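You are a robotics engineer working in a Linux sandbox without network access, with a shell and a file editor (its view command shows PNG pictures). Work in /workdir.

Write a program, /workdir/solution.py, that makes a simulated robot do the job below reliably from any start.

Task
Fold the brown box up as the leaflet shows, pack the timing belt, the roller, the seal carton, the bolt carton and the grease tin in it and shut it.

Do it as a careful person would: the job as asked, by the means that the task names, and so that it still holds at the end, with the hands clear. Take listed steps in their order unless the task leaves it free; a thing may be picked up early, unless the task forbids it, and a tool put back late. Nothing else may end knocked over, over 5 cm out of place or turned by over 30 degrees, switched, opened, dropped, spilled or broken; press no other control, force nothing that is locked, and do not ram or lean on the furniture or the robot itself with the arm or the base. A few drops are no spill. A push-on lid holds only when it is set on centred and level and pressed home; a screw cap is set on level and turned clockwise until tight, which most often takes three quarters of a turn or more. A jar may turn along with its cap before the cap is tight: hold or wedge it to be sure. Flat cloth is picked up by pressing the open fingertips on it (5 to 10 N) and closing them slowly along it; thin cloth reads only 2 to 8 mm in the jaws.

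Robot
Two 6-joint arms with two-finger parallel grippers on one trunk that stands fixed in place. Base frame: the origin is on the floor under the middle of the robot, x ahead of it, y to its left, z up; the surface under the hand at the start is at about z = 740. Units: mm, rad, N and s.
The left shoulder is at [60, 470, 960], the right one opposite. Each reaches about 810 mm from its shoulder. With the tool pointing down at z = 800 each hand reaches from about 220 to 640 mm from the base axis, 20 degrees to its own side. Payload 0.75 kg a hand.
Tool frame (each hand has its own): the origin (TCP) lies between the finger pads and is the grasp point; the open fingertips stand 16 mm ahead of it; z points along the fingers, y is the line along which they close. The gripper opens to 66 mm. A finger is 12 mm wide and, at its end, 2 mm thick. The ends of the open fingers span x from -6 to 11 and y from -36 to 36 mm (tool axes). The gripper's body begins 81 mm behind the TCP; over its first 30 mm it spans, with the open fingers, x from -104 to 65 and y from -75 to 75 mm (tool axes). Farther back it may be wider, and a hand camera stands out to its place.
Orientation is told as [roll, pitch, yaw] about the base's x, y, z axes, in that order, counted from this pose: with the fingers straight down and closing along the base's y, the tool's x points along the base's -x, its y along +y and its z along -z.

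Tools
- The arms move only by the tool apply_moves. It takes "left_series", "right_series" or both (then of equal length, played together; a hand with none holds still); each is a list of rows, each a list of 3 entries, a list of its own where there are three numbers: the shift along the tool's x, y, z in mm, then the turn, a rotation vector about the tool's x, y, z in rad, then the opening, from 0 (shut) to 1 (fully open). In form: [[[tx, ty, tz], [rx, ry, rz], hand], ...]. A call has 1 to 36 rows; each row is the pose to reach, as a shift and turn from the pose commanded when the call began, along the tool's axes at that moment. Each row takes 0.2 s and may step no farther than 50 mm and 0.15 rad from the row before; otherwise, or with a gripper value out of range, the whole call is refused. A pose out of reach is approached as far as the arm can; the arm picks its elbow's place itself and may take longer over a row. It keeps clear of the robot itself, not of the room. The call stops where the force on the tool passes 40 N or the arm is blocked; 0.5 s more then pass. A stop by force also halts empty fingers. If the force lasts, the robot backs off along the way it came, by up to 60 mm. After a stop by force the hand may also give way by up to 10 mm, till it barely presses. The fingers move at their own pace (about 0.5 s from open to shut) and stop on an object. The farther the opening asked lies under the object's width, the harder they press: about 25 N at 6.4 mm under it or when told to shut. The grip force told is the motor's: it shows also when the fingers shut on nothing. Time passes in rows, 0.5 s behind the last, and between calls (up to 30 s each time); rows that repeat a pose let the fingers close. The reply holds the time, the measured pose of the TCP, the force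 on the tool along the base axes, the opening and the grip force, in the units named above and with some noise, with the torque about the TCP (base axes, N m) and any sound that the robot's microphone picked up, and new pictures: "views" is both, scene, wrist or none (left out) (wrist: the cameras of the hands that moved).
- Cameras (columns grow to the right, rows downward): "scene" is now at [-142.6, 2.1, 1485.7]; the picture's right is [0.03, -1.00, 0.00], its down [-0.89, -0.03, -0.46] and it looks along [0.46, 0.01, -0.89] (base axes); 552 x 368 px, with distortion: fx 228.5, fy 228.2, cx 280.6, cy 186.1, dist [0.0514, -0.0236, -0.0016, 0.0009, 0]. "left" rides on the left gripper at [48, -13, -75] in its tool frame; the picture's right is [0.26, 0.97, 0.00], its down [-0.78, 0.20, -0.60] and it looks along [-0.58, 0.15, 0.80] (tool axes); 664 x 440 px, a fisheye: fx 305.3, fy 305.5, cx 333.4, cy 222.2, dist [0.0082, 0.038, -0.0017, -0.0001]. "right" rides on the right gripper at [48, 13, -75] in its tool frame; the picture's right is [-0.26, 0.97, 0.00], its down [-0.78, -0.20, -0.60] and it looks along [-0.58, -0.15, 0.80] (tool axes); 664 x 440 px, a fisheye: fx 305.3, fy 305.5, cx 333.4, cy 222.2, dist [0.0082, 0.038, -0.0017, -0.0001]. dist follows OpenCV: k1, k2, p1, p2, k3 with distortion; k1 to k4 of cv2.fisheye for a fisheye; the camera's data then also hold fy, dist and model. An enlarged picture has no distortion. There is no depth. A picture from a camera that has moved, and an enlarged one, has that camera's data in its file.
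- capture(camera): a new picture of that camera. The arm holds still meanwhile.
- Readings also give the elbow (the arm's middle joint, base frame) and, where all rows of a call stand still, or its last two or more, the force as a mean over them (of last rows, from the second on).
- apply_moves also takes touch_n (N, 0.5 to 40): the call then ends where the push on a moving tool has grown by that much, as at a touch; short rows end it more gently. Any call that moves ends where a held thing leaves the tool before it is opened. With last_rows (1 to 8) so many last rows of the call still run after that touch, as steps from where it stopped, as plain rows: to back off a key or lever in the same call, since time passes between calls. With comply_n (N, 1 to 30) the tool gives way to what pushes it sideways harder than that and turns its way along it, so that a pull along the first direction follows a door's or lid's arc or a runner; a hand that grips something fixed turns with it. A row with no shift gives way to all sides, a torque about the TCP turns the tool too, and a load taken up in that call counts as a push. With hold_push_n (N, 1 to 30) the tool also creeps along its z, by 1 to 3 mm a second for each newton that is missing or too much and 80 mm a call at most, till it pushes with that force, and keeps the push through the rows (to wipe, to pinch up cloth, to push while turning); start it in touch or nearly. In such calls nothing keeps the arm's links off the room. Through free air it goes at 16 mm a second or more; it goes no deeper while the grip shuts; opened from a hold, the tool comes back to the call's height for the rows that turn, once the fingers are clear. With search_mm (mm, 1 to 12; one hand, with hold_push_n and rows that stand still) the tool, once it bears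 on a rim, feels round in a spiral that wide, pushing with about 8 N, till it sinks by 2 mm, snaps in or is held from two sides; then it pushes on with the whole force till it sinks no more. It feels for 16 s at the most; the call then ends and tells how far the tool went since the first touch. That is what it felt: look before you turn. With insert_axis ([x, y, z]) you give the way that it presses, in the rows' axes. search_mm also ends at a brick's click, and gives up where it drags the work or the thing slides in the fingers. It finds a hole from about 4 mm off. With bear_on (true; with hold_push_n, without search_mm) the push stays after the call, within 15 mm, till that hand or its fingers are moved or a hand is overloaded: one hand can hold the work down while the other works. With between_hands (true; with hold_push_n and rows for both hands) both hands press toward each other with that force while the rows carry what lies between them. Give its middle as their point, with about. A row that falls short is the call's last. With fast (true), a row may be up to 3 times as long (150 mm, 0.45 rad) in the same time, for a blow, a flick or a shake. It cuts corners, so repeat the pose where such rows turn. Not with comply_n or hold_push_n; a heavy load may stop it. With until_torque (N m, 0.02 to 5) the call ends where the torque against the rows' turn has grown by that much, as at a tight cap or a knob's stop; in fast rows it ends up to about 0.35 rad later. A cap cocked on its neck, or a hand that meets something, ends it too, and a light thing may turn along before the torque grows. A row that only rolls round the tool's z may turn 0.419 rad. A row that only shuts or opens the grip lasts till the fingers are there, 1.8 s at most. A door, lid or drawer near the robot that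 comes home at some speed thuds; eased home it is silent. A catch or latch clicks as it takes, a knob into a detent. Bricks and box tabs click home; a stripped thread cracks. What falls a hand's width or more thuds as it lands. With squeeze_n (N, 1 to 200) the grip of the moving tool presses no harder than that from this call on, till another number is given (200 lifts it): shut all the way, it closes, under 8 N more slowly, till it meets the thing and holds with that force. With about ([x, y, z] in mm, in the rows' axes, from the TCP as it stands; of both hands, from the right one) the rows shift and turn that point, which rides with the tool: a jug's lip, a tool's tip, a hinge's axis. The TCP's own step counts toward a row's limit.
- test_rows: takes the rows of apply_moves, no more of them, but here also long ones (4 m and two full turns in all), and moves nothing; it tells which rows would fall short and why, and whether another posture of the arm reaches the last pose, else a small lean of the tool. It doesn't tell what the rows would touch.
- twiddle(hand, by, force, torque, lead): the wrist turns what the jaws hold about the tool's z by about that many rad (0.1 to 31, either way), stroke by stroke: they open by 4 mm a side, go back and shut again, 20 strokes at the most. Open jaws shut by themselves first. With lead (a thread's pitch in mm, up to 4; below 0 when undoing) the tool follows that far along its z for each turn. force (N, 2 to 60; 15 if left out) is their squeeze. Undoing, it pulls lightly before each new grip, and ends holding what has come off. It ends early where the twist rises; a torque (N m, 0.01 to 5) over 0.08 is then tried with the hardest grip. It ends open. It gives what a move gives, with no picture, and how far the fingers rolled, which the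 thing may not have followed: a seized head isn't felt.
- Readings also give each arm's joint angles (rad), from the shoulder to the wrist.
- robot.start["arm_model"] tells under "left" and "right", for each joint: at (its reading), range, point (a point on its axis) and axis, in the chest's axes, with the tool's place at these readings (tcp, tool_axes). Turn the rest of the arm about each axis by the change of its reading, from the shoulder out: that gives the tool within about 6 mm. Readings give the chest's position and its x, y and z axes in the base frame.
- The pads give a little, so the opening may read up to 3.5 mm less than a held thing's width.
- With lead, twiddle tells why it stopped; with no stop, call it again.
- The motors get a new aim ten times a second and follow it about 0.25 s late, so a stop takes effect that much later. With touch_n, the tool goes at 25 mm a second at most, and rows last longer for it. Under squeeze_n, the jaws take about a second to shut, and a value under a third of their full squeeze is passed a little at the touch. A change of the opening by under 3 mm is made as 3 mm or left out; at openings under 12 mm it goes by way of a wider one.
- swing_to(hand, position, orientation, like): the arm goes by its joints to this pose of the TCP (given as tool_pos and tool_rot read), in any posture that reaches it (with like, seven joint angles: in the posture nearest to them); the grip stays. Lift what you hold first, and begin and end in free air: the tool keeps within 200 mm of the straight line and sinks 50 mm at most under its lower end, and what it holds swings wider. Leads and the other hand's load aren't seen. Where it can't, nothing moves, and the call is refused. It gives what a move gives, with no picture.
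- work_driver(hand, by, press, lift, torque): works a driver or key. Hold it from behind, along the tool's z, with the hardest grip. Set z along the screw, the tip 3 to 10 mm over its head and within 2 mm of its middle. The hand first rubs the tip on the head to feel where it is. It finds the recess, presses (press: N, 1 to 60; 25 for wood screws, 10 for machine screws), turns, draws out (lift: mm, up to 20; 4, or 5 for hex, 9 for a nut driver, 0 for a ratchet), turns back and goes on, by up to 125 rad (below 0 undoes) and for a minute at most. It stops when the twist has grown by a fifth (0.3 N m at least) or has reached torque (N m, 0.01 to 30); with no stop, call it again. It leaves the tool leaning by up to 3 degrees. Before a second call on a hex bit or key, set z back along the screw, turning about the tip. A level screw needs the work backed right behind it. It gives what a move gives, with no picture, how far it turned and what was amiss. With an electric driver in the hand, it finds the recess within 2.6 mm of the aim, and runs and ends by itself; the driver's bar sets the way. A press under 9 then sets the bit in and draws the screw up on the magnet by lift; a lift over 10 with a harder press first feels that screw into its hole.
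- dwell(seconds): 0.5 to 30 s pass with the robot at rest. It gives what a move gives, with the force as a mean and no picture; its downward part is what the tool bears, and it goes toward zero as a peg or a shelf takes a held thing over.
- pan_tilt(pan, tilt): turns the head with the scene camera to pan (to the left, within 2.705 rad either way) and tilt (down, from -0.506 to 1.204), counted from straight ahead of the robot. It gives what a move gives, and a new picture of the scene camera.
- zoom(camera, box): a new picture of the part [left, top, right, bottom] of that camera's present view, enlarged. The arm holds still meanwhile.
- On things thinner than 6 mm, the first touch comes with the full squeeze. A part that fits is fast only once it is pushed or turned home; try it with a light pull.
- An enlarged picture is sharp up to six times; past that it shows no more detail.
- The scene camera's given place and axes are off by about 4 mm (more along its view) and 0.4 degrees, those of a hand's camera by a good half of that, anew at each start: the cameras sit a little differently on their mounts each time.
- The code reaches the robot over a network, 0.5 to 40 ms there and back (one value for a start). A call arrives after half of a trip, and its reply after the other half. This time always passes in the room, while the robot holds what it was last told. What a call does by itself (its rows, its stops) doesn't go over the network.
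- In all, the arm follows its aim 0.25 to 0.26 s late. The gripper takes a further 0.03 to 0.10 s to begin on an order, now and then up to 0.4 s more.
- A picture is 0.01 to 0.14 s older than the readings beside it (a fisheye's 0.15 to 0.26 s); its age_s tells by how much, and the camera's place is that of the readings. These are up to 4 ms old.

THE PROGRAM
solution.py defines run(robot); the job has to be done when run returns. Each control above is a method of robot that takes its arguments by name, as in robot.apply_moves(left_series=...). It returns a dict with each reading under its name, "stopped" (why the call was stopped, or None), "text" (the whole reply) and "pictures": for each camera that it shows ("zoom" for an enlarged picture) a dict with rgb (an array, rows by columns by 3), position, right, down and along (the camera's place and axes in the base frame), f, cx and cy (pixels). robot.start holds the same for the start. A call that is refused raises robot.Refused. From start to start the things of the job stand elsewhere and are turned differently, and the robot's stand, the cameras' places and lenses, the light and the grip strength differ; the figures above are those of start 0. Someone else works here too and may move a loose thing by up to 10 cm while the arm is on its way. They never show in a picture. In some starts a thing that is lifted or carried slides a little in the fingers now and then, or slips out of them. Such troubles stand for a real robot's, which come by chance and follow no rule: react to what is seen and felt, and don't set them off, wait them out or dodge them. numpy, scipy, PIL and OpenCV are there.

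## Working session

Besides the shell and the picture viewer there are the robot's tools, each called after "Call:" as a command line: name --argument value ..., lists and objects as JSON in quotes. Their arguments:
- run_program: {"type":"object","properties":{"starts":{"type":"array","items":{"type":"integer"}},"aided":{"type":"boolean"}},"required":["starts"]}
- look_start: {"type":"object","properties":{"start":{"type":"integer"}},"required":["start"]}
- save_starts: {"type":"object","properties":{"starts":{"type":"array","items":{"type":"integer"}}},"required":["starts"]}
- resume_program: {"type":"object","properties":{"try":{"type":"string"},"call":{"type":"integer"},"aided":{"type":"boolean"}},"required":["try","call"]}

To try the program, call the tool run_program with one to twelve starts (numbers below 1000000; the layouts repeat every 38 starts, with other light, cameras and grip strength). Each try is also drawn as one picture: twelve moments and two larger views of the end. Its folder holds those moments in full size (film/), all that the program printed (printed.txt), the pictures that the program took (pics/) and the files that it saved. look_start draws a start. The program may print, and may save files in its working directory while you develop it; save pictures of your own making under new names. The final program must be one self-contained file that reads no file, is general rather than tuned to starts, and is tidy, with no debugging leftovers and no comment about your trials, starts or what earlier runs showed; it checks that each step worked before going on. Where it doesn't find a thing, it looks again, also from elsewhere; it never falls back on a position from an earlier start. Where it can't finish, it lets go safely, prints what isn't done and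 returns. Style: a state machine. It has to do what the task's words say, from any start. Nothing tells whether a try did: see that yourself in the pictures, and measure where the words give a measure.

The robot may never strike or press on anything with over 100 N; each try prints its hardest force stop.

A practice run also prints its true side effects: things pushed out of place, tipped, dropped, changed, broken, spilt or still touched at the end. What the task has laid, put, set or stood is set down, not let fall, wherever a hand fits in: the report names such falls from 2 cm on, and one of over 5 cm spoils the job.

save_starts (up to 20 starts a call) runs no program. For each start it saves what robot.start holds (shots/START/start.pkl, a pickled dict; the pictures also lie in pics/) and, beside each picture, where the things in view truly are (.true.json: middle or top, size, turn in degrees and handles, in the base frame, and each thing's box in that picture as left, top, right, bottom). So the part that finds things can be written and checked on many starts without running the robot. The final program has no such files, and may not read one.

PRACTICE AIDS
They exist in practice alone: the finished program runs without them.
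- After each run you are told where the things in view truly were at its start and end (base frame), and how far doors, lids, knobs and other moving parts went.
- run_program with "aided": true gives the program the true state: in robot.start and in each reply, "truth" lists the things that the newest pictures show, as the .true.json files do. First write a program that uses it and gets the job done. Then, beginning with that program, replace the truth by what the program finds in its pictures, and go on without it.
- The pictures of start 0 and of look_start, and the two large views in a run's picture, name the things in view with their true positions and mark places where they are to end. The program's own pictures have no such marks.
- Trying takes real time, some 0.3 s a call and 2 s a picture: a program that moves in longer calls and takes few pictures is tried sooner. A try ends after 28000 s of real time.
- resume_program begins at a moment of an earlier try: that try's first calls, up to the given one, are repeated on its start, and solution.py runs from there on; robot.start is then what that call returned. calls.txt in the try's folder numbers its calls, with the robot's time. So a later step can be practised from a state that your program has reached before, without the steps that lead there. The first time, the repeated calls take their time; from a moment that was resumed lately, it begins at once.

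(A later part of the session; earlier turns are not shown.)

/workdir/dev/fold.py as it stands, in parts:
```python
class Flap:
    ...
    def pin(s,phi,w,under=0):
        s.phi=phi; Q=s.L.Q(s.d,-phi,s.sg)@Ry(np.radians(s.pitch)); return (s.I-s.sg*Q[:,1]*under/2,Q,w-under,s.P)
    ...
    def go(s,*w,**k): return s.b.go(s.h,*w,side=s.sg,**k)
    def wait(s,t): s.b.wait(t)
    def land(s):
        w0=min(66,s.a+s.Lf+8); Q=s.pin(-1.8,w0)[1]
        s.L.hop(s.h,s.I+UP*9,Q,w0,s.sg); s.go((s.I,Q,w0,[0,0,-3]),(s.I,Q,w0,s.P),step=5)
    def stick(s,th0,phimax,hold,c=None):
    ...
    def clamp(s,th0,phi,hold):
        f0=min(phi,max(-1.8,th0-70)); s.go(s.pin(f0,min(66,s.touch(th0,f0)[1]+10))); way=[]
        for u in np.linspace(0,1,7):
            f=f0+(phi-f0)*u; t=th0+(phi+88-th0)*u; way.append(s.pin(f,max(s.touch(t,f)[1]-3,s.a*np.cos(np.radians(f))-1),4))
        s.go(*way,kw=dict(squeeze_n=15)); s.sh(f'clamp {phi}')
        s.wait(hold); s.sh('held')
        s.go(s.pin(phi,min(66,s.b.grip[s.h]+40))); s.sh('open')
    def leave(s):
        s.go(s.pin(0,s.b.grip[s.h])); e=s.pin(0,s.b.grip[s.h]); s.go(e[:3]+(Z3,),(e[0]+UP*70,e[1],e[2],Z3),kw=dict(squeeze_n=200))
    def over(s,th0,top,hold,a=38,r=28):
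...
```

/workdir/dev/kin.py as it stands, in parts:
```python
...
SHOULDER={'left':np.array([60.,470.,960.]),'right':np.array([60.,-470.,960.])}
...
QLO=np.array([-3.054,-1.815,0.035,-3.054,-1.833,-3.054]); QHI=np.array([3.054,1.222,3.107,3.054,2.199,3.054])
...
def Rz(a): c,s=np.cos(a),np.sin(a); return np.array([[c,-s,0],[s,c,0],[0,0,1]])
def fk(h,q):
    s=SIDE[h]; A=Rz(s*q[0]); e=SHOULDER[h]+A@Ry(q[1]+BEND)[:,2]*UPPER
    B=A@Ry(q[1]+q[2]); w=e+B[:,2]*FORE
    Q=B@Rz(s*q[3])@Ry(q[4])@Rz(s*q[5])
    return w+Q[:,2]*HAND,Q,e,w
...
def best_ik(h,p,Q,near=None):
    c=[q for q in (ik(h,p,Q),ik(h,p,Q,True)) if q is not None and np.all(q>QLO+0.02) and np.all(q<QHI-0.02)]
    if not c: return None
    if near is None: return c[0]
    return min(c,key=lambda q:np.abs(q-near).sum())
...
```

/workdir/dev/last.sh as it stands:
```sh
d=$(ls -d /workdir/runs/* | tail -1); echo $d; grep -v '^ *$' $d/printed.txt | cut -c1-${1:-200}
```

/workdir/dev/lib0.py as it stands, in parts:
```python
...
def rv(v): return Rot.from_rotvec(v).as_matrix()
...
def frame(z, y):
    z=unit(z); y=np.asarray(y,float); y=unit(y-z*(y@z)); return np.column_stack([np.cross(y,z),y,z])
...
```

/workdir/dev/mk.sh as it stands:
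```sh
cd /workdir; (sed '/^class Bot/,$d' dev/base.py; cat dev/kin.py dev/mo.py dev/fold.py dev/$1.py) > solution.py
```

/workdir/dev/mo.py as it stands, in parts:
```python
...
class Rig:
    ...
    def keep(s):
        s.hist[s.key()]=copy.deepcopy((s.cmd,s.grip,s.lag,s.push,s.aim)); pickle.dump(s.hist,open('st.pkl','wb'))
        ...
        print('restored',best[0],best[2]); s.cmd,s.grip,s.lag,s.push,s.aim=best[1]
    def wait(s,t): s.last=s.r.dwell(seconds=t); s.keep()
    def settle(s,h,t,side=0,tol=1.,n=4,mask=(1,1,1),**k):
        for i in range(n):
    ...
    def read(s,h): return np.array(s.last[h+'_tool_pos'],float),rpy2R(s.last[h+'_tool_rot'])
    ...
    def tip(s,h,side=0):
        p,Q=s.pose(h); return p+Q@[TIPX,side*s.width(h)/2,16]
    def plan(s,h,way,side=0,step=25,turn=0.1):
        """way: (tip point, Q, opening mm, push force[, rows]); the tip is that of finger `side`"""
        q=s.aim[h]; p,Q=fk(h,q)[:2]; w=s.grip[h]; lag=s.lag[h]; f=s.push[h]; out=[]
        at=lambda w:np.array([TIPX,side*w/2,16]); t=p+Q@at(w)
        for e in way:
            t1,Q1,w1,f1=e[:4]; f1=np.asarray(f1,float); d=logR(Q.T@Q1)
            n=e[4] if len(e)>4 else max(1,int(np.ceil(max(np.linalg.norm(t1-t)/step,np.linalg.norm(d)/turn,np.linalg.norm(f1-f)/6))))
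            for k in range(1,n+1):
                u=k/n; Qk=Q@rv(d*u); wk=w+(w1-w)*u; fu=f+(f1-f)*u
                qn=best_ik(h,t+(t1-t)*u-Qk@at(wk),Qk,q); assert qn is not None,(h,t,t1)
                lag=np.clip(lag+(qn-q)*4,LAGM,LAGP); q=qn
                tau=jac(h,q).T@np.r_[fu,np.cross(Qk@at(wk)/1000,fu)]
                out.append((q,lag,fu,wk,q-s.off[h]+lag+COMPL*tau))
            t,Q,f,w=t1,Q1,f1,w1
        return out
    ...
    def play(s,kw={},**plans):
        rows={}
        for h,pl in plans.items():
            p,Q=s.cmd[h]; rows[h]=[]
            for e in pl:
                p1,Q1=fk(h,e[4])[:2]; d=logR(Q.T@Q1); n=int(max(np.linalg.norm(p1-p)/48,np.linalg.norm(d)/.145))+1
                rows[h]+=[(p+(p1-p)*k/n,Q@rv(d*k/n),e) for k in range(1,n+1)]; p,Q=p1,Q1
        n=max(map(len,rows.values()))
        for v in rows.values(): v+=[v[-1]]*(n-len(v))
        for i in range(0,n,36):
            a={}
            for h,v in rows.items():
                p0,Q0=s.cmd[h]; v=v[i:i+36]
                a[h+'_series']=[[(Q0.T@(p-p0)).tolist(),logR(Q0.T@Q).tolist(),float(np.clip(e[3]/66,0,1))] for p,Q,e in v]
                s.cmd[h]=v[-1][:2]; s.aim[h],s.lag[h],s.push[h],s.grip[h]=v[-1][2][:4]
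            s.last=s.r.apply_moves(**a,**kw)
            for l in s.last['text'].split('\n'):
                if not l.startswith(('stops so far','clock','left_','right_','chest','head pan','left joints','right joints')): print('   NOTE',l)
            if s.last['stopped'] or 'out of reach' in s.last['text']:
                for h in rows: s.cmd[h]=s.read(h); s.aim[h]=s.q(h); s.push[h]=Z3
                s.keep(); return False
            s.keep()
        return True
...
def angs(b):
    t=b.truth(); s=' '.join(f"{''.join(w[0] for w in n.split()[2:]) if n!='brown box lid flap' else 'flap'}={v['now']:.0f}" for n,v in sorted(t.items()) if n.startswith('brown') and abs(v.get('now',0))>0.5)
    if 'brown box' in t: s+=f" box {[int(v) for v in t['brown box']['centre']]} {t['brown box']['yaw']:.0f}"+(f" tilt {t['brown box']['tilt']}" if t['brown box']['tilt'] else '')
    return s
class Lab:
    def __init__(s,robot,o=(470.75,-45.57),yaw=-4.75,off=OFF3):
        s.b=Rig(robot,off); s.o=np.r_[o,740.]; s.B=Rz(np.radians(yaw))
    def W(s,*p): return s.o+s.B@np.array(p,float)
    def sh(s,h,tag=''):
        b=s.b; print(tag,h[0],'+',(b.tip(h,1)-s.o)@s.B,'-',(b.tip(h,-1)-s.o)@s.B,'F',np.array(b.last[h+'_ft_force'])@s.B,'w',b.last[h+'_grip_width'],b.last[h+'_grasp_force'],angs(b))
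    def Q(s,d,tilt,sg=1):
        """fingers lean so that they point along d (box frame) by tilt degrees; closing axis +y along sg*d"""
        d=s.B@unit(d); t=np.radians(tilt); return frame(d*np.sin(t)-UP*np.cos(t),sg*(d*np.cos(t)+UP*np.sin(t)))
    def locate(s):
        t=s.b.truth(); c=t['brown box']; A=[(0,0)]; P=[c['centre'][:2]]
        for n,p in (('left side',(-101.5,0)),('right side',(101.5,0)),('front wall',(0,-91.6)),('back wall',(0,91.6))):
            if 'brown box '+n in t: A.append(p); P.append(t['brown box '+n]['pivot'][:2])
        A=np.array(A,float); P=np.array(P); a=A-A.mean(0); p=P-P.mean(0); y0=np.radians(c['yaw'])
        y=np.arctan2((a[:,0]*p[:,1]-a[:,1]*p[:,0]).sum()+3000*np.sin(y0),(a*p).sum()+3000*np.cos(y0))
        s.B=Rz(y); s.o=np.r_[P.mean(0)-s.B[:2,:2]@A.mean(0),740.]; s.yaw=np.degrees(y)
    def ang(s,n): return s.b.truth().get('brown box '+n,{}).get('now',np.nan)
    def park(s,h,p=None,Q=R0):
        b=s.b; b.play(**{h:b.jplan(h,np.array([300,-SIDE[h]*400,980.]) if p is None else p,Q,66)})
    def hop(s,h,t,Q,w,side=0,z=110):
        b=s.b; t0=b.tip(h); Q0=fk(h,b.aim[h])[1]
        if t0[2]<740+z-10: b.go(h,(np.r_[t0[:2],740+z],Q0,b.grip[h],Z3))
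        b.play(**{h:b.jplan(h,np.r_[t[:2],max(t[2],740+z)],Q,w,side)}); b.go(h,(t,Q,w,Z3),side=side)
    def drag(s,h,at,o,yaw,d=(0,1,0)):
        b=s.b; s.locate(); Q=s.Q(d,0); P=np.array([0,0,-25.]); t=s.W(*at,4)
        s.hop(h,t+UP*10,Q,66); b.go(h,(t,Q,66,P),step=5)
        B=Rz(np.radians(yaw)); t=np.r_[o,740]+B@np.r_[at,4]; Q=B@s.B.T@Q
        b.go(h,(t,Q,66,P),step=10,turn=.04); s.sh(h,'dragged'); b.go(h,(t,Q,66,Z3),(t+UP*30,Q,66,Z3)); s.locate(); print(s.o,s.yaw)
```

```bash
cd /workdir; ls start0/pics; ls runs | tail; cat shots/3/pics/*scene*.true.json | head -150; cat dev/cam.py; cat dev/a8.py
```

```text
000_left.json
000_left.png
000_right.json
000_right.png
000_scene.json
000_scene.png
020_start3
020_start5
021_start3
022_start3
023_start3
024_start3
025_start3
026_start3
027_start3
028_start3
{"time_s": 0.0, "things": [{"name": "brown box", "centre": [471.0, -46.0, 741.0], "size": [203.0, 183.0, 3.0], "yaw": -5.0, "tilt": 0, "foot_top_z": [740.0, 743.0], "box": [292, 185, 345, 234]}, {"name": "timing belt", "centre": [647.0, -276.0, 753.0], "size": [137.0, 43.0, 26.0], "yaw": -160.0, "tilt": 0, "foot_top_z": [740.0, 766.0], "box": [366, 173, 383, 193]}, {"name": "brown box inside", "top": [471.0, -44.0, 743.0], "size": [176.0, 146.0], "yaw": -5.0}, {"name": "roller", "centre": [495.0, -353.0, 753.0], "size": [50.0, 50.0, 27.0], "yaw": -121.0, "tilt": 0, "foot_top_z": [740.0, 767.0], "box": [392, 204, 409, 218]}, {"name": "seal carton", "centre": [696.0, 361.0, 751.0], "size": [50.0, 50.0, 22.0], "yaw": 65.0, "tilt": 0, "foot_top_z": [740.0, 762.0], "box": [229, 154, 238, 166]}, {"name": "bolt carton", "centre": [570.0, 406.0, 752.0], "size": [62.0, 36.0, 24.0], "yaw": -100.0, "tilt": 0, "foot_top_z": [740.0, 764.0], "box": [211, 170, 228, 182]}, {"name":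 "grease tin", "centre": [358.0, 323.0, 752.0], "size": [44.0, 44.0, 24.0], "yaw": 149.0, "tilt": 0, "foot_top_z": [740.0, 764.0], "box": [215, 211, 229, 223]}, {"name": "brown box left front ear", "centre": [336.0, -152.0, 741.0], "handles": [[344.0, -176.0, 741.0]], "moves": "turns", "axis": [-1.0, 0.08, 0.0], "pivot": [337.0, -123.0, 741.0], "now": -0.0, "shut_open": [90.0, 0.0], "box": [339, 235, 357, 247]}, {"name": "brown box left side", "centre": [346.0, -35.0, 741.0], "moves": "turns", "axis": [0.08, 1.0, 0.0], "pivot": [370.0, -37.0, 741.0], "now": 0.0, "shut_open": [90.0, 0.0], "box": [290, 224, 340, 246]}, {"name": "brown box left back ear", "centre": [355.0, 80.0, 741.0], "handles": [[367.0, 99.0, 741.0]], "moves": "turns", "axis": [1.0, -0.08, 0.0], "pivot": [352.0, 53.0, 741.0], "now": 0.0, "shut_open": [90.0, 0.0], "box": [277, 222, 293, 234]}, {"name": "brown box left lid wing", "centre": [375.0, 193.0, 741.0], "handles": [[362.0, 205.0, 741.0]], "moves": "turns", "axis": [0.08, 1.0, 0.0], "pivot": [393.0, 188.0, 741.0], "now": 0.0, "shut_open": [90.0, 0.0], "box": [239, 212, 278, 227]}, {"name": "brown box front wall", "centre": [461.0, -161.0, 741.0], "moves": "turns", "axis": [-1.0, 0.08, 0.0], "pivot": [463.0, -137.0, 741.0], "now": -0.0, "shut_open": [90.0, 0.0], "box": [341, 193, 357, 237]}, {"name": "brown box wall top", "centre": [459.0, -188.0, 741.0], "moves": "turns", "axis": [-1.0, 0.08, 0.0], "pivot": [459.0, -185.0, 741.0], "now": -0.0, "shut_open": [90.0, 0.0], "box": [355, 196, 358, 237]}, {"name": "brown box inner wall", "centre": [456.0, -215.0, 741.0], "handles": [[455.0, -231.0, 741.0]], "moves": "turns", "axis": [-1.0, 0.08, 0.0], "pivot": [458.0, -191.0, 741.0], "now": 0.0, "shut_open": [90.0, 0.0], "box": [356, 196, 371, 239]}, {"name":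 "brown box back wall", "centre": [480.0, 70.0, 741.0], "moves": "turns", "axis": [1.0, -0.08, 0.0], "pivot": [478.0, 46.0, 741.0], "now": -0.0, "shut_open": [90.0, 0.0], "box": [280, 184, 302, 224]}, {"name": "brown box lid", "centre": [490.0, 180.0, 741.0], "moves": "turns", "axis": [1.0, -0.08, 0.0], "pivot": [482.0, 94.0, 741.0], "now": 0.0, "shut_open": [90.0, 0.0], "box": [238, 177, 290, 220]}]}import cv2
class Cam:
    def __init__(s,pic):
        s.rgb=pic['rgb']; s.p=np.array(pic['position'],float)
        M=np.column_stack([pic['right'],pic['down'],pic['along']]).astype(float); u,_,v=np.linalg.svd(M); s.R=u@v
        s.f=np.array([pic['f'],pic.get('fy',pic['f'])]); s.c=np.array([pic['cx'],pic['cy']])
        d=pic.get('dist'); s.k=np.zeros(5) if d is None or len(d)==0 else np.array(d,float); s.fish=len(s.k)==4
    def px(s,q):
        if s.fish:
            r=np.maximum(np.hypot(q[...,0],q[...,1]),1e-9); t=np.arctan2(r,q[...,2]); t2=t*t; k=s.k
            m=q[...,:2]*(t*(1+t2*(k[0]+t2*(k[1]+t2*(k[2]+t2*k[3]))))/r)[...,None]
        else:
            z=np.maximum(q[...,2],1e-3); x=q[...,0]/z; y=q[...,1]/z; r2=np.minimum(x*x+y*y,3.0); k=s.k
            d=1+r2*(k[0]+r2*(k[1]+r2*k[4]))
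            m=np.stack([x*d+2*k[2]*x*y+k[3]*(r2+2*x*x),y*d+k[2]*(r2+2*y*y)+2*k[3]*x*y],-1)
        return m*s.f+s.c
    def project(s,P): return s.px((np.asarray(P,float)-s.p)@s.R)
    def sample(s,uv,img=None):
        uv=uv.astype(np.float32); return cv2.remap(s.rgb if img is None else img,uv[...,0],uv[...,1],cv2.INTER_LINEAR)
exec(open('dev/base.py').read()+open('dev/kin.py').read()+open('dev/h.py').read()+open('dev/cam.py').read())
import sys
from scipy.ndimage import gaussian_filter1d
def brown(rgb):
    f=cv2.GaussianBlur(rgb.astype(np.float32),(0,0),0.6)
    return np.dstack([f[...,0]-f[...,2],f.mean(-1),f[...,0]-f[...,1]])
half=[(0,-192),(40,-192),(41,-195),(76,-195),(77,-192),(99,-192),(99,-147),(101.5,-147),None,(103,-146),(139,-146),(148,-130),(148,-88),(149.5,-88),(149.5,88),(148,88),(148,126),(139,143),(103,143),None,(99,143),(112,150),(126,166),(137,190),(137,295),(99,308),(97,312),(90,313),(80,352),(0,352)]
def segs(half):
    S=[]
    for a,b in zip(half,half[1:]):
        if a and b: S+=[(a,b),((-b[0],b[1]),(-a[0],a[1]))]
    return np.array(S,float)
def samples(S,step=4):
    P=[];N=[];I=[]
    for i,(a,b) in enumerate(S):
        L=np.linalg.norm(b-a)
        if L<8: continue
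        t=(b-a)/L; n=int((L-4)/step)+1
        for u in np.linspace(2.5,L-2.5,n): P.append(a+t*u); N.append([t[1],-t[0]]); I.append(i)
    return np.array(P),np.array(N),np.array(I)
def measure(c,F,P,N,w):
    P=np.c_[P,np.full(len(P),3.)]; N=np.c_[N,np.zeros(len(N))]
    P[:,2]=np.where(((c.p-P)*N).sum(1)>0,0,3)
    T=np.cross([0,0,1],N); uv=c.project(P); t=c.project(P+T*.5)-uv; t/=np.linalg.norm(t,axis=1)[:,None]; n=np.c_[t[:,1],-t[:,0]]
    n*=np.sign(((c.project(P+N*.5)-uv)*n).sum(1))[:,None]
    s=np.arange(-w-4,w+4.01,.5); G=uv[:,None]+n[:,None]*s[None,:,None]
    pr=c.sample(G,F); ok=(G[...,0]>1).all(1)&(G[...,0]<F.shape[1]-2).all(1)&(G[...,1]>1).all(1)&(G[...,1]<F.shape[0]-2).all(1)
    g=-gaussian_filter1d(pr[...,0],1.5,axis=1,order=1); k=np.argmax(g[:,8:-8],1)+8; r=np.arange(len(k))
    d=(g[r,k-1]-g[r,k+1])/(2*(g[r,k-1]-2*g[r,k]+g[r,k+1])-1e-9)
    i,o=pr[r,k-6],pr[r,k+6]
    ok&=(i[:,0]/i[:,1]>.3)&(o[:,0]/(o[:,1]+1)<.2)&(o[:,1]>.42*i[:,1])&(i[:,1]>50)&(np.abs(d)<1)
    return P,n,uv+n*(s[k]+.5*np.clip(d,-1,1))[:,None],ok
def fit(c,F,P2,N2,ws=(25,25,16,10,6,4,3)):
    p0,Ra=c.p.copy(),c.R.copy(); x=np.zeros(6); piv=p0+Ra[:,2]*90
    def put(x): M=rv(x[3:]); c.R=M@Ra; c.p=piv+M@(p0-piv)+x[:3]
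    for w in ws:
        P,n,m,ok=measure(c,F,P2,N2,w); P,n,m=P[ok],n[ok],m[ok]
        for it in range(3):
            def res(x): put(x); return ((c.project(P)-m)*n).sum(1)
            r=res(x); J=np.column_stack([(res(x+e)-r)/e.sum() for e in np.diag([.01]*3+[1e-4]*3)])
            wt=1/(1+(r/(w/3))**2)/(w/3)**2; pr=np.array([1/6.]*3+[1/.05]*3)**2
            H=J.T@(J*wt[:,None])+np.diag(pr); x=x-np.linalg.solve(H,J.T@(wt*r)+pr*x)
        r=res(x)
    return len(r),np.median(np.abs(r)),np.sqrt(np.diag(np.linalg.inv(H)))
def load(run):
    out,sc,truth=pickle.load(open(f'runs/{run}/cal.pkl','rb')); o,B=boxframe({t['name']:t for t in truth}); L=[]
    for h,r,pic,cmd in out:
        c=Cam(pic); c.p=(c.p-o)@B; c.R=B.T@c.R; L.append((h,r,c,c.p.copy(),c.R.copy(),brown(c.rgb)))
    return o,B,L
if __name__=='__main__':
    P2,N2,I=samples(segs(half)); S=2.5
    Y,X=np.meshgrid(np.arange(370,-210,-1/S),np.arange(160,-160,-1/S)); G=np.stack([X,Y,3+0*X],-1)
    acc=np.zeros(G.shape); ws=np.zeros(X.shape)
    for run in ('020_start3','020_start5'):
        o,B,L=load(run)
        for h,r,c,p0,Ra,F in L:
            n,e,sd=fit(c,F,P2,N2)
            Q=B.T@rpy2R(r[h+'_tool_rot']); p=(np.array(r[h+'_tool_pos'])-o)@B; M=c.R@Ra.T
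            print(h[0],n,'%.2f'%e,'tcp',c.p+M@(p-p0)-p,'rot(tool)',np.degrees(Q.T@logR(M)),'sd',sd[:3],np.degrees(sd[3:]))
            if n>80 and e<.6:
                uv=c.project(G); im=c.sample(uv).astype(float); d=G-c.p; D=np.linalg.norm(d,axis=-1)
                w=cv2.erode((im.mean(-1)>48).astype(np.uint8)|0,np.ones((3,3)))
                w=cv2.erode(cv2.morphologyEx(w,cv2.MORPH_CLOSE,np.ones((21,21))),np.ones((21,21)))*(-d[...,2]/D**2*100)**6
                acc+=im*w[...,None]; ws+=w
    im=(acc/(ws[...,None]+1e-12)).astype(np.uint8); cv2.imwrite('pics/mosaic.png',im[...,::-1])
    for a,b in segs(half): cv2.line(im,(int((370-a[1])*S),int((160-a[0])*S)),(int((370-b[1])*S),int((160-b[0])*S)),(0,255,255),1)
    cv2.imwrite('pics/m.png',im[...,::-1])
```

View /workdir/start0/pics/000_scene.png

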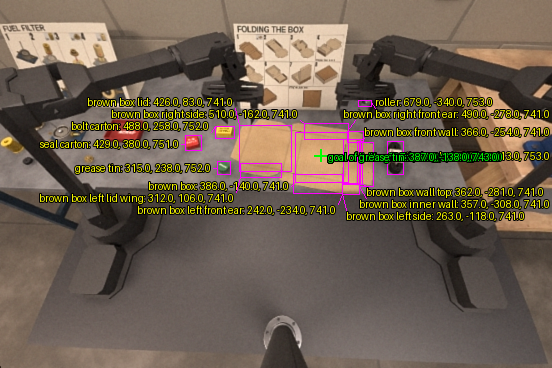

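```bash
cd /workdir; python - <<'E'
import re
s=open('dev/mo.py').read()
s=s.replace("    def wait(s,t): s.last=s.r.dwell(seconds=t); s.keep()\n","""    def still(s,h,n): q=s.aim[h]; return [(q,s.lag[h],s.push[h],s.grip[h],None)]*n
    def wait(s,h,t): return s.play(**{h:s.still(h,max(1,int(t/.2)))})
""")
s=s.replace("p1,Q1=fk(h,e[4])[:2];","p1,Q1=(p,Q) if e[4] is None else fk(h,e[4])[:2];")
s=s.replace("np.linalg.norm(f1-f)/6))))","np.linalg.norm(f1-f)/6,abs(side*(w1-w))/6))))")
s=s.replace("    def drag(s,h,at,o,yaw,d=(0,1,0)):","""    def drag2(s,o,yaw,at={'left':(-50,250),'right':(-50,-60)},P=20):
        b=s.b; s.locate(); Q=s.Q((0,1,0),0); D=-P*UP; B=Rz(np.radians(yaw)); Q1=B@s.B.T@Q; t0={}; t1={}
        for h,a in at.items():
            t0[h]=s.W(*a,4); t1[h]=np.r_[o,740]+B@np.r_[a,4]; s.hop(h,t0[h]+UP*10,Q,66)
        b.play(**{h:b.plan(h,[(t0[h],Q,66,D)],step=5) for h in at})
        t1={h:t1[h]+b.tip(h)-t0[h] for h in at}; t0={h:b.tip(h) for h in at}
        for k in range(3):
            e={h:(t1[h]-b.tip(h))*[1,1,0] for h in at}; m=max(np.linalg.norm(v) for v in e.values()); print('drag',e)
            if m<5: break
            n=int(m/8)+2; F={h:D+.5*P*e[h]/max(np.linalg.norm(e[h]),4)*(1+.15*k) for h in at}
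            b.play(**{h:b.plan(h,[(t1[h]-e[h],fk(h,b.aim[h])[1],66,F[h],2),(t1[h],Q1,66,F[h],n)]) for h in at})
        b.play(**{h:b.plan(h,[(b.tip(h),Q1,66,D,2),(b.tip(h),Q1,66,Z3,3),(b.tip(h)+UP*60,Q1,66,Z3,3)]) for h in at}); s.locate(); print(s.o,s.yaw)
    def drag(s,h,at,o,yaw,d=(0,1,0)):""")
s=s.replace("class Lab:","""def margin(h,poses):
    m=9; q=None
    for t,Q in poses:
        p=t-Q@[TIPX,0,16]; q=best_ik(h,p,Q,q)
        if q is None: return -1
        m=min(m,(q-QLO).min(),(QHI-q).min(),(600-np.linalg.norm(p-Q[:,2]*HAND-SHOULDER[h]))/100)
    return m
class Lab:""")
open('dev/mo.py','w').write(s)
s=open('dev/fold.py').read()
s=s.replace("def wait(s,t): s.b.wait(t)","def wait(s,t): t and s.b.wait(s.h,t)")
s=s.replace("    def land(s):","""    def choose(s):
        best=[]
        for s.sg in (1,-1):
            for s.pitch in (0,10,-10,20,-20):
                P=[(lambda e:(e[0]+s.sg*e[1][:,1]*-25,e[1]))(s.pin(f,50)) for f in (-2,10,20,30,45)]
                best.append((min(margin(s.h,P),.35)-abs(s.pitch)*.004,s.sg,s.pitch))
        m,s.sg,s.pitch=max(best); print('choose',s.name,round(m,2),s.sg,s.pitch)
    def land(s):""")
open('dev/fold.py','w').write(s)
E
cat > dev/e20.py <<'E'
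def side(L,h,s):
    L.locate(); f=Flap(L,h,'left side' if s<0 else 'right side',(s*101.5,-30),(-s,0,0),48.2); f.choose(); f.land()
    f.stick(0,40,0,-1)
    f.stick(L.ang(f.name),45,0)
    f.clamp(L.ang(f.name),25,1)
    f.leave(); f.over(L.ang(f.name),146,3); f.leave(); f.sh('left')
def run(robot):
    L=Lab(robot); b=L.b; W=L.W; h='right'
    L.drag2((392,-120),0)
    L.park('left')
    side(L,h,-1); side(L,h,1)
    print(' '*2000)
E
sh dev/mk.sh e20
```

```text
(no output)
```

Call:
run_program --starts '[3]' --aided true

```text
start 3: the program ran to its end; ended at 116 s after 62 calls; force stops 4, the hardest at 50 N; side effects: kit box is still touched; picture: runs/029_start3/film.png
truly, at the start (base frame, mm): brown box middle [471.0, -46.0, 741.0], turned -5.0 degrees; timing belt middle [647.0, -276.0, 753.0], turned -160.0 degrees; brown box inside top [471.0, -44.0, 743.0], turned -5.0 degrees; roller middle [495.0, -353.0, 753.0], turned -121.0 degrees; seal carton middle [696.0, 361.0, 751.0], turned 65.0 degrees; bolt carton middle [570.0, 406.0, 752.0], turned -100.0 degrees; grease tin middle [358.0, 323.0, 752.0], turned 149.0 degrees; brown box left front ear middle [336.0, -152.0, 741.0], turned to -0.0 degrees (shut 90.0, open 0.0); brown box left side middle [346.0, -35.0, 741.0], turned to 0.0 degrees (shut 90.0, open 0.0); brown box left back ear middle [355.0, 80.0, 741.0], turned to 0.0 degrees (shut 90.0, open 0.0); brown box left lid wing middle [375.0, 193.0, 741.0], turned to 0.0 degrees (shut 90.0, open 0.0); brown box front wall middle [461.0, -161.0, 741.0], turned to -0.0 degrees (shut 90.0, open 0.0); brown box wall top middle [459.0, -188.0, 741.0], turned to -0.0 degrees (shut 90.0, open 0.0); brown box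 inner wall middle [456.0, -215.0, 741.0], turned to 0.0 degrees (shut 90.0, open 0.0); brown box back wall middle [480.0, 70.0, 741.0], turned to -0.0 degrees (shut 90.0, open 0.0); brown box lid middle [490.0, 180.0, 741.0], turned to 0.0 degrees (shut 90.0, open 0.0)
truly, at the end (base frame, mm): brown box middle [447.0, -107.0, 741.0], turned 2.0 degrees; timing belt middle [647.0, -276.0, 753.0], turned -160.0 degrees; brown box inside top [447.0, -105.0, 743.0], turned 2.0 degrees; roller middle [495.0, -353.0, 753.0], turned -121.0 degrees; seal carton middle [696.0, 361.0, 751.0], turned 65.0 degrees; bolt carton middle [570.0, 406.0, 752.0], turned -100.0 degrees; grease tin middle [358.0, 323.0, 752.0], turned 149.0 degrees; brown box right side middle [573.0, -103.0, 742.0], turned to 0.4 degrees (shut 90.0, open 0.0); brown box right front ear middle [576.0, -220.0, 742.0], turned to 0.6 degrees (shut 90.0, open 0.0); brown box front wall middle [451.0, -223.0, 742.0], turned to 0.4 degrees (shut 90.0, open 0.0); brown box wall top middle [452.0, -250.0, 742.0], turned to 0.0 degrees (shut 90.0, open 0.0); brown box inner wall middle [453.0, -277.0, 742.0], turned to 0.0 degrees (shut 90.0, open 0.0); brown box right back ear middle [569.0, 12.0, 742.0], turned to 0.8 degrees (shut 90.0, open 0.0); brown box back wall middle [443.0, 9.0, 741.0], turned to 0.0 degrees (shut 90.0, open 0.0); brown box left side middle [325.0, -111.0, 753.0], turned to 28.9 degrees (shut 90.0, open 0.0); brown box left front ear middle [329.0, -228.0, 753.0], turned to -0.0 degrees (shut 90.0, open 0.0)
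truly, parts that move: brown box left front ear turns from 90 (shut) to 0 (open) degrees: -0 at the start, -0 to 0.1 on the way, -0 at the end; brown box left side turns from 90 (shut) to 0 (open) degrees: 0 at the start, 0 to 67 on the way, 28.9 at the end; brown box left back ear turns from 90 (shut) to 0 (open) degrees: 0 at the start, 0 to 0.1 on the way, 0.1 at the end; brown box left lid wing turns from 90 (shut) to 0 (open) degrees: 0 at the start, 0 to 0.3 on the way, 0.3 at the end; brown box front wall turns from 90 (shut) to 0 (open) degrees: -0 at the start, -0 to 0.6 on the way, 0.4 at the end; brown box wall top turns from 90 (shut) to 0 (open) degrees: -0 at the start, -0 to 0.2 on the way, 0 at the end; brown box inner wall turns from 90 (shut) to 0 (open) degrees: 0 at the start, 0 to 0.1 on the way, 0 at the end; brown box back wall turns from 90 (shut) to 0 (open) degrees: -0 at the start, -0.1 to 0.1 on the way, 0 at the end
0.7  1.1 14.1] w 20.6 0.0 t 114.1 ls=29 rbe=1 rfe=1 box [451, -106, 741] 2
   NOTE right hand out of reach, approached as far as the arm can: row 1 (row 1: the arm can't take that pose from this posture; short by 6.0 mm and 0.105 rad)
   NOTE right hand out of reach, approached as far as the arm can: row 1 (row 1: the arm can't take that pose from this posture; short by 4.0 mm and 0.087 rad)
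left in [-2.8 -1.3  0.9] F [ 3.   2.6 20.3] w 58.1 0.1 t 116.1 ls=29 rbe=1 rfe=1 box [447, -107, 741] 2
```

```bash
cd /workdir; sh dev/last.sh 190
```

```text
/workdir/runs/029_start3
drag {'left': array([-99.8, -77.7,   0. ]), 'right': array([-74. , -78.8,   0. ])}
drag {'left': array([10.3,  7.2, -0. ]), 'right': array([ 0.8,  3.7, -0. ])}
drag {'left': array([-11.5, -11.9,  -0. ]), 'right': array([ 6.9, -9.8, -0. ])}
[ 412.9 -112.2  740. ] 0.48153093515379736
choose left side 0.31 1 10
shut in [-0.3  0.5  0.2] F [-5.6 -4.2 24.1] w 59.5 9.7 t 30.6  box [413, -112, 741] 0
to 45 phi 36 in [-3.1  1.7  2.6] F [-3.4 -2.7 24.4] w 49.3 7.1 t 33.4 ls=43 box [413, -112, 741] 0
held in [-3.1  1.7  2.6] F [-3.4 -2.7 24.4] w 49.3 7.1 t 33.4 ls=43 box [413, -112, 741] 0
open in [-3.4  1.8  2.1] F [ 0.1  1.5 17.7] w 63.4 0.0 t 34.7 ls=18 box [413, -112, 741] 0
shut in [-4.5  0.5  0.2] F [-5.6 -4.1 26.9] w 48.4 3.3 t 37.9 ls=18 box [413, -112, 741] 0
to 72 phi 44 in [-6.   2.6  3.3] F [-9.1 -5.5 27.6] w 42.1 5.3 t 40.8 ls=67 box [413, -112, 741] 0
held in [-6.   2.6  3.3] F [-9.1 -5.5 27.6] w 42.1 5.3 t 40.8 ls=67 box [413, -112, 741] 0
open in [-6.2  2.3  2.5] F [-1.4  0.9 18.1] w 62.5 0.0 t 42.3 ls=31 box [413, -112, 741] 0
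   NOTE stopped in row 11 (right hand): the force on the tool passed its limit at 40 N (the readings are from after the stop); the commanded pose is now the measured one
clamp 25 in [-8.8  2.9  2.4] F [1.5 0.6 5.9] w 35.5 8.3 t 47.3 ls=50 box [413, -112, 741] 0
held in [-10.2   3.1   3.8] F [-1.7 -1.4  7.2] w 32.9 12.0 t 49.0 ls=52 box [414, -112, 741] 0
open in [-5.8  2.2  1.6] F [-4.3 -0.8 26.8] w 42.2 0.1 t 51.0 fw=1 ls=50 box [414, -112, 741] 0
   NOTE stopped in row 11 (right hand): the force on the tool passed its limit at 40 N (the readings are from after the stop); the commanded pose is now the measured one
122 in [-11.4   0.3   2.4] F [1.3 1.1 3.8] w 45.8 1.6 t 60.3 ls=51 box [433, -108, 741] 2
   NOTE stopped in row 6 (right hand): the force on the tool passed its limit at 42 N (the readings are from after the stop); the commanded pose is now the measured one
over 146 phi 45 in [-14.6   1.9   6.7] F [ 4.5  3.6 -1.9] w 32.8 0.0 t 61.9 fw=1 ls=29 box [441, -108, 741] 2
held in [-22.    0.8  11.7] F [ 4.8  2.3 -2.4] w 16.7 0.0 t 65.4 fw=1 ls=29 box [441, -108, 741] 1
open in [-7.9 -2.2  0.8] F [ 0.1  2.6 10.6] w 61.0 0.1 t 67.9 ls=29 box [441, -108, 742] 2
left in [-1.1  0.5 77.3] F [-0.5  0.2 -2. ] w 61.9 0.1 t 71.0 ls=29 box [441, -108, 741] 2
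choose right side 0.08 -1 20
shut in [-2.5 -1.3  1.8] F [ 8.2  4.6 14. ] w 60.8 9.0 t 81.1 ls=29 rbe=1 rs=1 box [440, -108, 741] 1
to 45 phi 36 in [-4.7 -2.9  1.6] F [-0.8 -0.6 15.7] w 46.0 0.1 t 83.5 ls=29 rbe=1 box [440, -108, 741] 1
held in [-4.7 -2.9  1.6] F [-0.8 -0.6 15.7] w 46.0 0.1 t 83.5 ls=29 rbe=1 box [440, -108, 741] 1
open in [-5.2 -3.   1.7] F [-1.7 -2.9 16.9] w 64.0 0.0 t 84.9 ls=29 rbe=1 box [439, -108, 741] 1
shut in [-3.5 -1.8  1.8] F [ 9.9  5.1 14.1] w 61.0 7.8 t 88.1 ls=29 rbe=1 rs=2 box [440, -108, 741] 1
   NOTE right hand out of reach, approached as far as the arm can: row 10 (row 10: the arm can't take that pose from this posture; short by 4.0 mm and 0.052 rad)
to 55 phi 45 in [-5.3 -2.9  1.6] F [-2.8 -1.4 16. ] w 46.0 0.0 t 90.7 ls=29 rbe=1 box [440, -108, 741] 1
held in [-5.3 -2.9  1.6] F [-2.8 -1.4 16. ] w 46.0 0.0 t 90.7 ls=29 rbe=1 box [440, -108, 741] 1
   NOTE right hand out of reach, approached as far as the arm can: row 2 (row 2: the arm can't take that pose from this posture; short by 11.0 mm and 0.017 rad)
open in [-6.6 -2.6  1.1] F [-1.2 -1.5 16.2] w 51.4 0.1 t 91.8 ls=29 rbe=1 box [440, -108, 741] 1
   NOTE right hand out of reach, approached as far as the arm can: row 1 (row 1: the arm can't take that pose from this posture; short by 8.0 mm and 0.105 rad)
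   NOTE right hand out of reach, approached as far as the arm can: row 1 (row 1: the arm can't take that pose from this posture; short by 9.0 mm and 0.105 rad)
clamp 25 in [-8.1 -3.3  1. ] F [ 2.4  0.3 15.6] w 63.2 0.1 t 93.2 ls=29 rbe=1 box [438, -108, 741] 1
held in [ 3.1 -2.1  1.4] F [1.3 2.1 6.5] w 2.5 0.1 t 96.4 ls=29 rbe=1 box [446, -108, 741] 2
open in [ 1.3 -2.9  1.7] F [-1.6 -2.6 38.3] w 39.7 0.1 t 98.3 ls=29 rbe=1 box [444, -109, 741] 2
   NOTE stopped in row 5 (right hand): the force on the tool passed its limit at 50 N (the readings are from after the stop); the commanded pose is now the measured one
   NOTE right hand out of reach, approached as far as the arm can: row 17 (row 17: the arm can't take that pose from this posture; short by 5.0 mm and 0.035 rad)
122 in [-3.6  0.4  1.3] F [-6.  -2.3 20.3] w 42.6 0.1 t 108.7 ls=29 rbe=1 rfe=1 box [445, -106, 741] 2
   NOTE right hand out of reach, approached as far as the arm can: row 1 (row 1: joint 6 at its end (1 is at the shoulder); short by 8.0 mm and 0.017 rad)
over 146 phi 45 in [-0.9  0.6  0.9] F [-4.6 -2.5 17.9] w 26.3 0.1 t 109.6 ls=29 rbe=1 rfe=1 box [449, -106, 741] 2
held in [1.6 0.9 1.1] F [-3.  -0.5 15.9] w 15.8 0.1 t 113.4 ls=29 rbe=1 rfe=1 box [451, -106, 741] 2
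   NOTE right hand out of reach, approached as far as the arm can: row 1 (row 1: the arm can't take that pose from this posture; short by 5.0 mm and 0.035 rad)
open in [0.9 0.6 0.8] F [-0.7  1.1 14.1] w 20.6 0.0 t 114.1 ls=29 rbe=1 rfe=1 box [451, -106, 741] 2
   NOTE right hand out of reach, approached as far as the arm can: row 1 (row 1: the arm can't take that pose from this posture; short by 6.0 mm and 0.105 rad)
   NOTE right hand out of reach, approached as far as the arm can: row 1 (row 1: the arm can't take that pose from this posture; short by 4.0 mm and 0.087 rad)
left in [-2.8 -1.3  0.9] F [ 3.   2.6 20.3] w 58.1 0.1 t 116.1 ls=29 rbe=1 rfe=1 box [447, -107, 741] 2
```

```bash
cd /workdir; cat > dev/fold.py <<'E'
KH=0.35
def moment(th,top=0):
    top=max(top,th); rest=max(0,.68*(top-15)); return max(0,np.radians(th-rest))
def aimQ(L,y,lean):
    """closing axis y (box frame); lean: vector (deg) toward which the body leans"""
    lean=np.array(lean,float); return L.B@rv(np.cross(UP,np.radians(lean)))@frame(-UP,y)
def hold(L,h,at,toward,lean=40,P=28):
    toward=np.array(toward,float); Q=aimQ(L,np.cross(-UP,toward),toward*lean); t=L.W(*at,4+5*np.sin(np.radians(lean)))
    L.hop(h,t+UP*10,Q,66); L.b.go(h,(t,Q,66,-P*UP),step=5); L.sh(h,'hold')
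def unhold(L,h):
    b=L.b; Q=fk(h,b.aim[h])[1]; t=b.tip(h); b.go(h,(t,Q,b.grip[h],Z3),(t+UP*70,Q,b.grip[h],Z3))
class Sweep:
    def __init__(s,L,h,name,hinge,d,Lf,pitch,lean=12,k=KH,deep=12):
        s.__dict__.update(locals()); s.b=L.b; s.d=np.array(d,float); s.H=L.W(*hinge,1.5); s.u=L.B@s.d; s.bias=np.zeros(3)
        c=[]
        for s.sg in (1,-1):
            s.Q=aimQ(L,s.sg*s.d,-s.d*lean+np.array(pitch)); c.append((min(.3,margin(h,[(s.at(t)[0]+s.u*33,s.Q) for t in (0,45,90,140)]))+.01*(s.Q[:,0]@L.B@np.array(pitch)>0),s.sg,s.Q))
        m,s.sg,s.Q=max(c,key=lambda e:e[0]); print('choose',name,round(m,2),s.sg)
    def axes(s,th): t=np.radians(th); return -s.u*np.cos(t)+UP*np.sin(t),s.u*np.sin(t)+UP*np.cos(t)
    def at(s,th,top=0,th0=0):
        e,n=s.axes(th); f=min(s.lean+5,90); c=np.interp(th,[25,70],[0,s.deep]); c=max(c,min(th0/3,6))
        t=s.H+s.Lf*e-1.5*n-c*s.axes(max(th,90-f))[0]; t[2]=max(t[2],741.4)
        r=s.Lf-(c if th>90-f else 0); T=s.k*moment(th,top)/r*1000
        return t,T*n-e*np.interp(th,[30,65],[8,0])
    def now(s):
        v=s.b.tip(s.h,-s.sg)-s.H; r=np.hypot(v@s.u,v[2]); return np.degrees(np.arctan2(v[2],-v@s.u)+1.5/r),r
    def sh(s,t):
        b=s.b; h=s.h; a,r=s.now()
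        print(t,f'ang {a:.0f} r {r:.0f} bias',s.bias@s.L.B,'F',np.array(b.last[h+'_ft_force'])@s.L.B,angs(b))
    def go(s,T,**k):
        ok=s.b.go(s.h,*[(lambda e:(e[0]+s.bias,s.Q,66,e[1]))(s.at(t,**k)) for t in T],side=-s.sg); return ok
    def run(s,th0,top):
        b=s.b; h=s.h; t,F=s.at(th0,th0=th0); m0=th0/.68+15 if th0>2 else 0; k=dict(top=m0,th0=th0)
        out=t-s.u*9; D=-6*UP*(th0<4); s.L.hop(h,out+UP*8,s.Q,66,-s.sg)
        b.go(h,(out,s.Q,66,D,2),(t,s.Q,66,D+F*.5,3),(t,s.Q,66,D+F,2),side=-s.sg); s.sh('on')
        th=th0
        for t1 in (30,60,90,top-30,top-12,top-4,top,top):
            if t1<th: continue
            s.go(np.linspace(th,t1,int((t1-th)/6)+2)[1:],**k); th=t1; s.sh(f'to {t1}')
            if th>=60:
                e=s.at(th,**k)[0]-b.tip(h,-s.sg); a,n=s.axes(th); s.bias+=n*(e@n)*.9+a*(e@a)*.3*(th>=90)
        b.wait(h,2); s.sh('held'); rest=.68*(top-15)
        for t in np.linspace(top,rest,3)[1:]:
            s.bias*=.3; s.go(np.linspace(th,t,6)[1:],top=top); th=t
        t=s.at(rest)[0]-s.u*12; b.go(h,(t,s.Q,66,Z3),(t+UP*50,s.Q,66,Z3),side=-s.sg); s.sh('off')
E
cat > dev/e21.py <<'E'
def run(robot):
    L=Lab(robot); b=L.b; W=L.W; h='right'
    L.drag2((380,-135),0)
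    L.park('right')
    hold(L,'left',(0,50),(0,1,0))
    for s in (-1,1):
        L.locate(); Sweep(L,h,'side',(s*101.5,-45),(-s,0,0),48.2,(0,-15,0)).run(0,144); L.sh('left')
    print(' '*2000)
E
sh dev/mk.sh e21
```

```text
(no output)
```

Call:
run_program --starts '[3]' --aided true

```text
start 3: the program ran to its end; ended at 79 s after 45 calls; force stops 0; side effects: kit box is still touched; picture: runs/030_start3/film.png
truly, at the start (base frame, mm): brown box middle [471.0, -46.0, 741.0], turned -5.0 degrees; timing belt middle [647.0, -276.0, 753.0], turned -160.0 degrees; brown box inside top [471.0, -44.0, 743.0], turned -5.0 degrees; roller middle [495.0, -353.0, 753.0], turned -121.0 degrees; seal carton middle [696.0, 361.0, 751.0], turned 65.0 degrees; bolt carton middle [570.0, 406.0, 752.0], turned -100.0 degrees; grease tin middle [358.0, 323.0, 752.0], turned 149.0 degrees; brown box left front ear middle [336.0, -152.0, 741.0], turned to -0.0 degrees (shut 90.0, open 0.0); brown box left side middle [346.0, -35.0, 741.0], turned to 0.0 degrees (shut 90.0, open 0.0); brown box left back ear middle [355.0, 80.0, 741.0], turned to 0.0 degrees (shut 90.0, open 0.0); brown box left lid wing middle [375.0, 193.0, 741.0], turned to 0.0 degrees (shut 90.0, open 0.0); brown box front wall middle [461.0, -161.0, 741.0], turned to -0.0 degrees (shut 90.0, open 0.0); brown box wall top middle [459.0, -188.0, 741.0], turned to -0.0 degrees (shut 90.0, open 0.0); brown box inner wall middle [456.0, -215.0, 741.0], turned to 0.0 degrees (shut 90.0, open 0.0); brown box back wall middle [480.0, 70.0, 741.0], turned to -0.0 degrees (shut 90.0, open 0.0); brown box lid middle [490.0, 180.0, 741.0], turned to 0.0 degrees (shut 90.0, open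 0.0)
truly, at the end (base frame, mm): brown box middle [395.0, -132.0, 741.0], turned -2.0 degrees; timing belt middle [647.0, -276.0, 753.0], turned -160.0 degrees; brown box inside top [395.0, -130.0, 743.0], turned -2.0 degrees; roller middle [495.0, -353.0, 753.0], turned -121.0 degrees; seal carton middle [696.0, 361.0, 751.0], turned 65.0 degrees; bolt carton middle [570.0, 406.0, 752.0], turned -100.0 degrees; grease tin middle [358.0, 323.0, 752.0], turned 149.0 degrees; brown box back wall middle [398.0, -16.0, 742.0], turned to 0.4 degrees (shut 90.0, open 0.0); brown box right side middle [520.0, -136.0, 745.0], turned to 7.3 degrees (shut 90.0, open 0.0); brown box right front ear middle [516.0, -253.0, 745.0], turned to 0.2 degrees (shut 90.0, open 0.0); brown box right back ear middle [523.0, -21.0, 745.0], turned to 0.3 degrees (shut 90.0, open 0.0); brown box left back ear middle [273.0, -13.0, 742.0], turned to 0.2 degrees (shut 90.0, open 0.0); brown box left side middle [269.0, -128.0, 742.0], turned to 0.2 degrees (shut 90.0, open 0.0); brown box front wall middle [391.0, -248.0, 742.0], turned to 0.2 degrees (shut 90.0, open 0.0); brown box lid middle [402.0, 94.0, 742.0], turned to -0.4 degrees (shut 90.0, open 0.0); brown box wall top middle [390.0, -275.0, 742.0], turned to 0.2 degrees (shut 90.0, open 0.0)
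truly, parts that move: brown box left front ear turns from 90 (shut) to 0 (open) degrees: -0 at the start, -0 to 0.1 on the way, 0.1 at the end; brown box left side turns from 90 (shut) to 0 (open) degrees: 0 at the start, 0 to 0.3 on the way, 0.2 at the end; brown box left back ear turns from 90 (shut) to 0 (open) degrees: 0 at the start, 0 to 0.2 on the way, 0.2 at the end; brown box left lid wing turns from 90 (shut) to 0 (open) degrees: 0 at the start, 0 to 0.4 on the way, 0.4 at the end; brown box front wall turns from 90 (shut) to 0 (open) degrees: -0 at the start, -0 to 0.2 on the way, 0.2 at the end; brown box wall top turns from 90 (shut) to 0 (open) degrees: -0 at the start, -0 to 0.2 on the way, 0.2 at the end; brown box inner wall turns from 90 (shut) to 0 (open) degrees: 0 at the start, 0 to 0.1 on the way, 0.1 at the end; brown box back wall turns from 90 (shut) to 0 (open) degrees: -0 at the start, -0 to 0.4 on the way, 0.4 at the end
 4.4  2.9 -1.9] rs=7 box [395, -132, 741] -2
to 144 ang 146 r 30 bias [23.1  0.  17.8] F [ 5.4  2.5 -1.5] rs=7 box [395, -132, 741] -2
to 144 ang 144 r 32 bias [22.2  0.  19.7] F [ 3.3  2.3 -2.1] rs=7 box [395, -132, 741] -2
held ang 143 r 33 bias [21.2  0.  20.3] F [ 3.3  1.3 -2.3] rs=7 box [395, -132, 741] -2
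off ang 83 r 77 bias [1.9 0.  1.8] F [ 0.2  0.1 -1.8] rs=7 box [395, -132, 741] -2
 l + [29.5 48.6  7.2] - [-36.5  48.9   7.1] F [-2.3  3.4 30.9] w 66.0 0.0 rs=7 box [395, -132, 741] -2
```

```bash
cd /workdir; sh dev/last.sh 190
```

```text
/workdir/runs/030_start3
drag {'left': array([-111.8,  -92.7,    0. ]), 'right': array([-86. , -93.8,   0. ])}
drag {'left': array([ 9.8,  5.5, -0. ]), 'right': array([ 0.8,  3.5, -0. ])}
drag {'left': array([-11.1, -10.4,  -0. ]), 'right': array([ 4.6, -7.7, -0. ])}
[ 399.7 -126.7  740. ] 0.8027942289216342
hold l + [34.1 51.3  6.9] - [-31.9  51.2   7. ] F [-6.5 10.7 35.1] w 66.0 0.1  box [400, -127, 741] 1
choose side 0.31 -1
   NOTE right hand out of reach, approached as far as the arm can: row 2 (row 2: the arm would meet the robot's body; short by 5.0 mm and 0.0 rad)
on ang 5 r 57 bias [0. 0. 0.] F [-0.6 -0.6  0.8]  box [400, -127, 741] 1
to 30 ang 37 r 37 bias [0. 0. 0.] F [-0.6 -0.4 -3. ]  box [401, -127, 741] 1
to 60 ang 62 r 36 bias [0. 0. 0.] F [-1.7 -1.2 -1.7]  box [401, -127, 741] 1
to 90 ang 100 r 34 bias [-2.8 -0.  -1.6] F [-1.3 -1.8  1. ]  box [401, -127, 741] 1
to 114 ang 118 r 33 bias [-8.2 -0.  -0.7] F [-2.3 -2.5  0.6]  box [401, -127, 741] 1
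to 132 ang 133 r 31 bias [-9.5 -0.   0.8] F [-2.1 -1.8  1.4]  box [401, -127, 741] 1
to 140 ang 141 r 30 bias [-9.  -0.   2.3] F [-2.2 -2.2  1.4]  box [401, -127, 741] 1
to 144 ang 144 r 32 bias [-8.1 -0.   3.9] F [-1.8 -2.   0.9]  box [401, -128, 741] 1
to 144 ang 144 r 33 bias [-7.  -0.   4.7] F [-2.5 -1.3  0.1]  box [401, -128, 741] 1
held ang 144 r 34 bias [-6.3 -0.   5.3] F [-1.8 -1.2  0.1]  box [401, -128, 741] 1
off ang 79 r 85 bias [-0.6 -0.   0.5] F [-1.3 -0.5 -2.2]  box [401, -128, 741] 1
 l + [34.1 51.3  7.2] - [-31.9  50.9   7.3] F [-4.8  6.3 33. ] w 66.0 0.1  box [401, -128, 741] 1
choose side 0.22 1
on ang 3 r 52 bias [0. 0. 0.] F [ 5.3 -1.2  8.3]  box [401, -128, 741] 1
to 30 ang 13 r 46 bias [0. 0. 0.] F [17.8  0.9 -4. ] rs=9 box [398, -130, 741] 0
to 60 ang 67 r 23 bias [0. 0. 0.] F [ 5.   4.3 -2.2] rs=7 box [395, -132, 741] -2
to 90 ang 121 r 23 bias [ 3.8  0.  -2.2] F [ 3.7  2.2 -2.8] rs=7 box [395, -132, 741] -2
to 114 ang 136 r 26 bias [14.5 -0.   2.5] F [ 6.1  3.2 -2.5] rs=7 box [395, -132, 741] -2
to 132 ang 144 r 27 bias [21.5  0.   9.3] F [ 6.3  2.9 -2. ] rs=7 box [395, -132, 741] -2
to 140 ang 144 r 29 bias [23.4  0.  14.9] F [ 4.4  2.9 -1.9] rs=7 box [395, -132, 741] -2
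to 144 ang 146 r 30 bias [23.1  0.  17.8] F [ 5.4  2.5 -1.5] rs=7 box [395, -132, 741] -2
to 144 ang 144 r 32 bias [22.2  0.  19.7] F [ 3.3  2.3 -2.1] rs=7 box [395, -132, 741] -2
held ang 143 r 33 bias [21.2  0.  20.3] F [ 3.3  1.3 -2.3] rs=7 box [395, -132, 741] -2
off ang 83 r 77 bias [1.9 0.  1.8] F [ 0.2  0.1 -1.8] rs=7 box [395, -132, 741] -2
 l + [29.5 48.6  7.2] - [-36.5  48.9   7.1] F [-2.3  3.4 30.9] w 66.0 0.0 rs=7 box [395, -132, 741] -2
```

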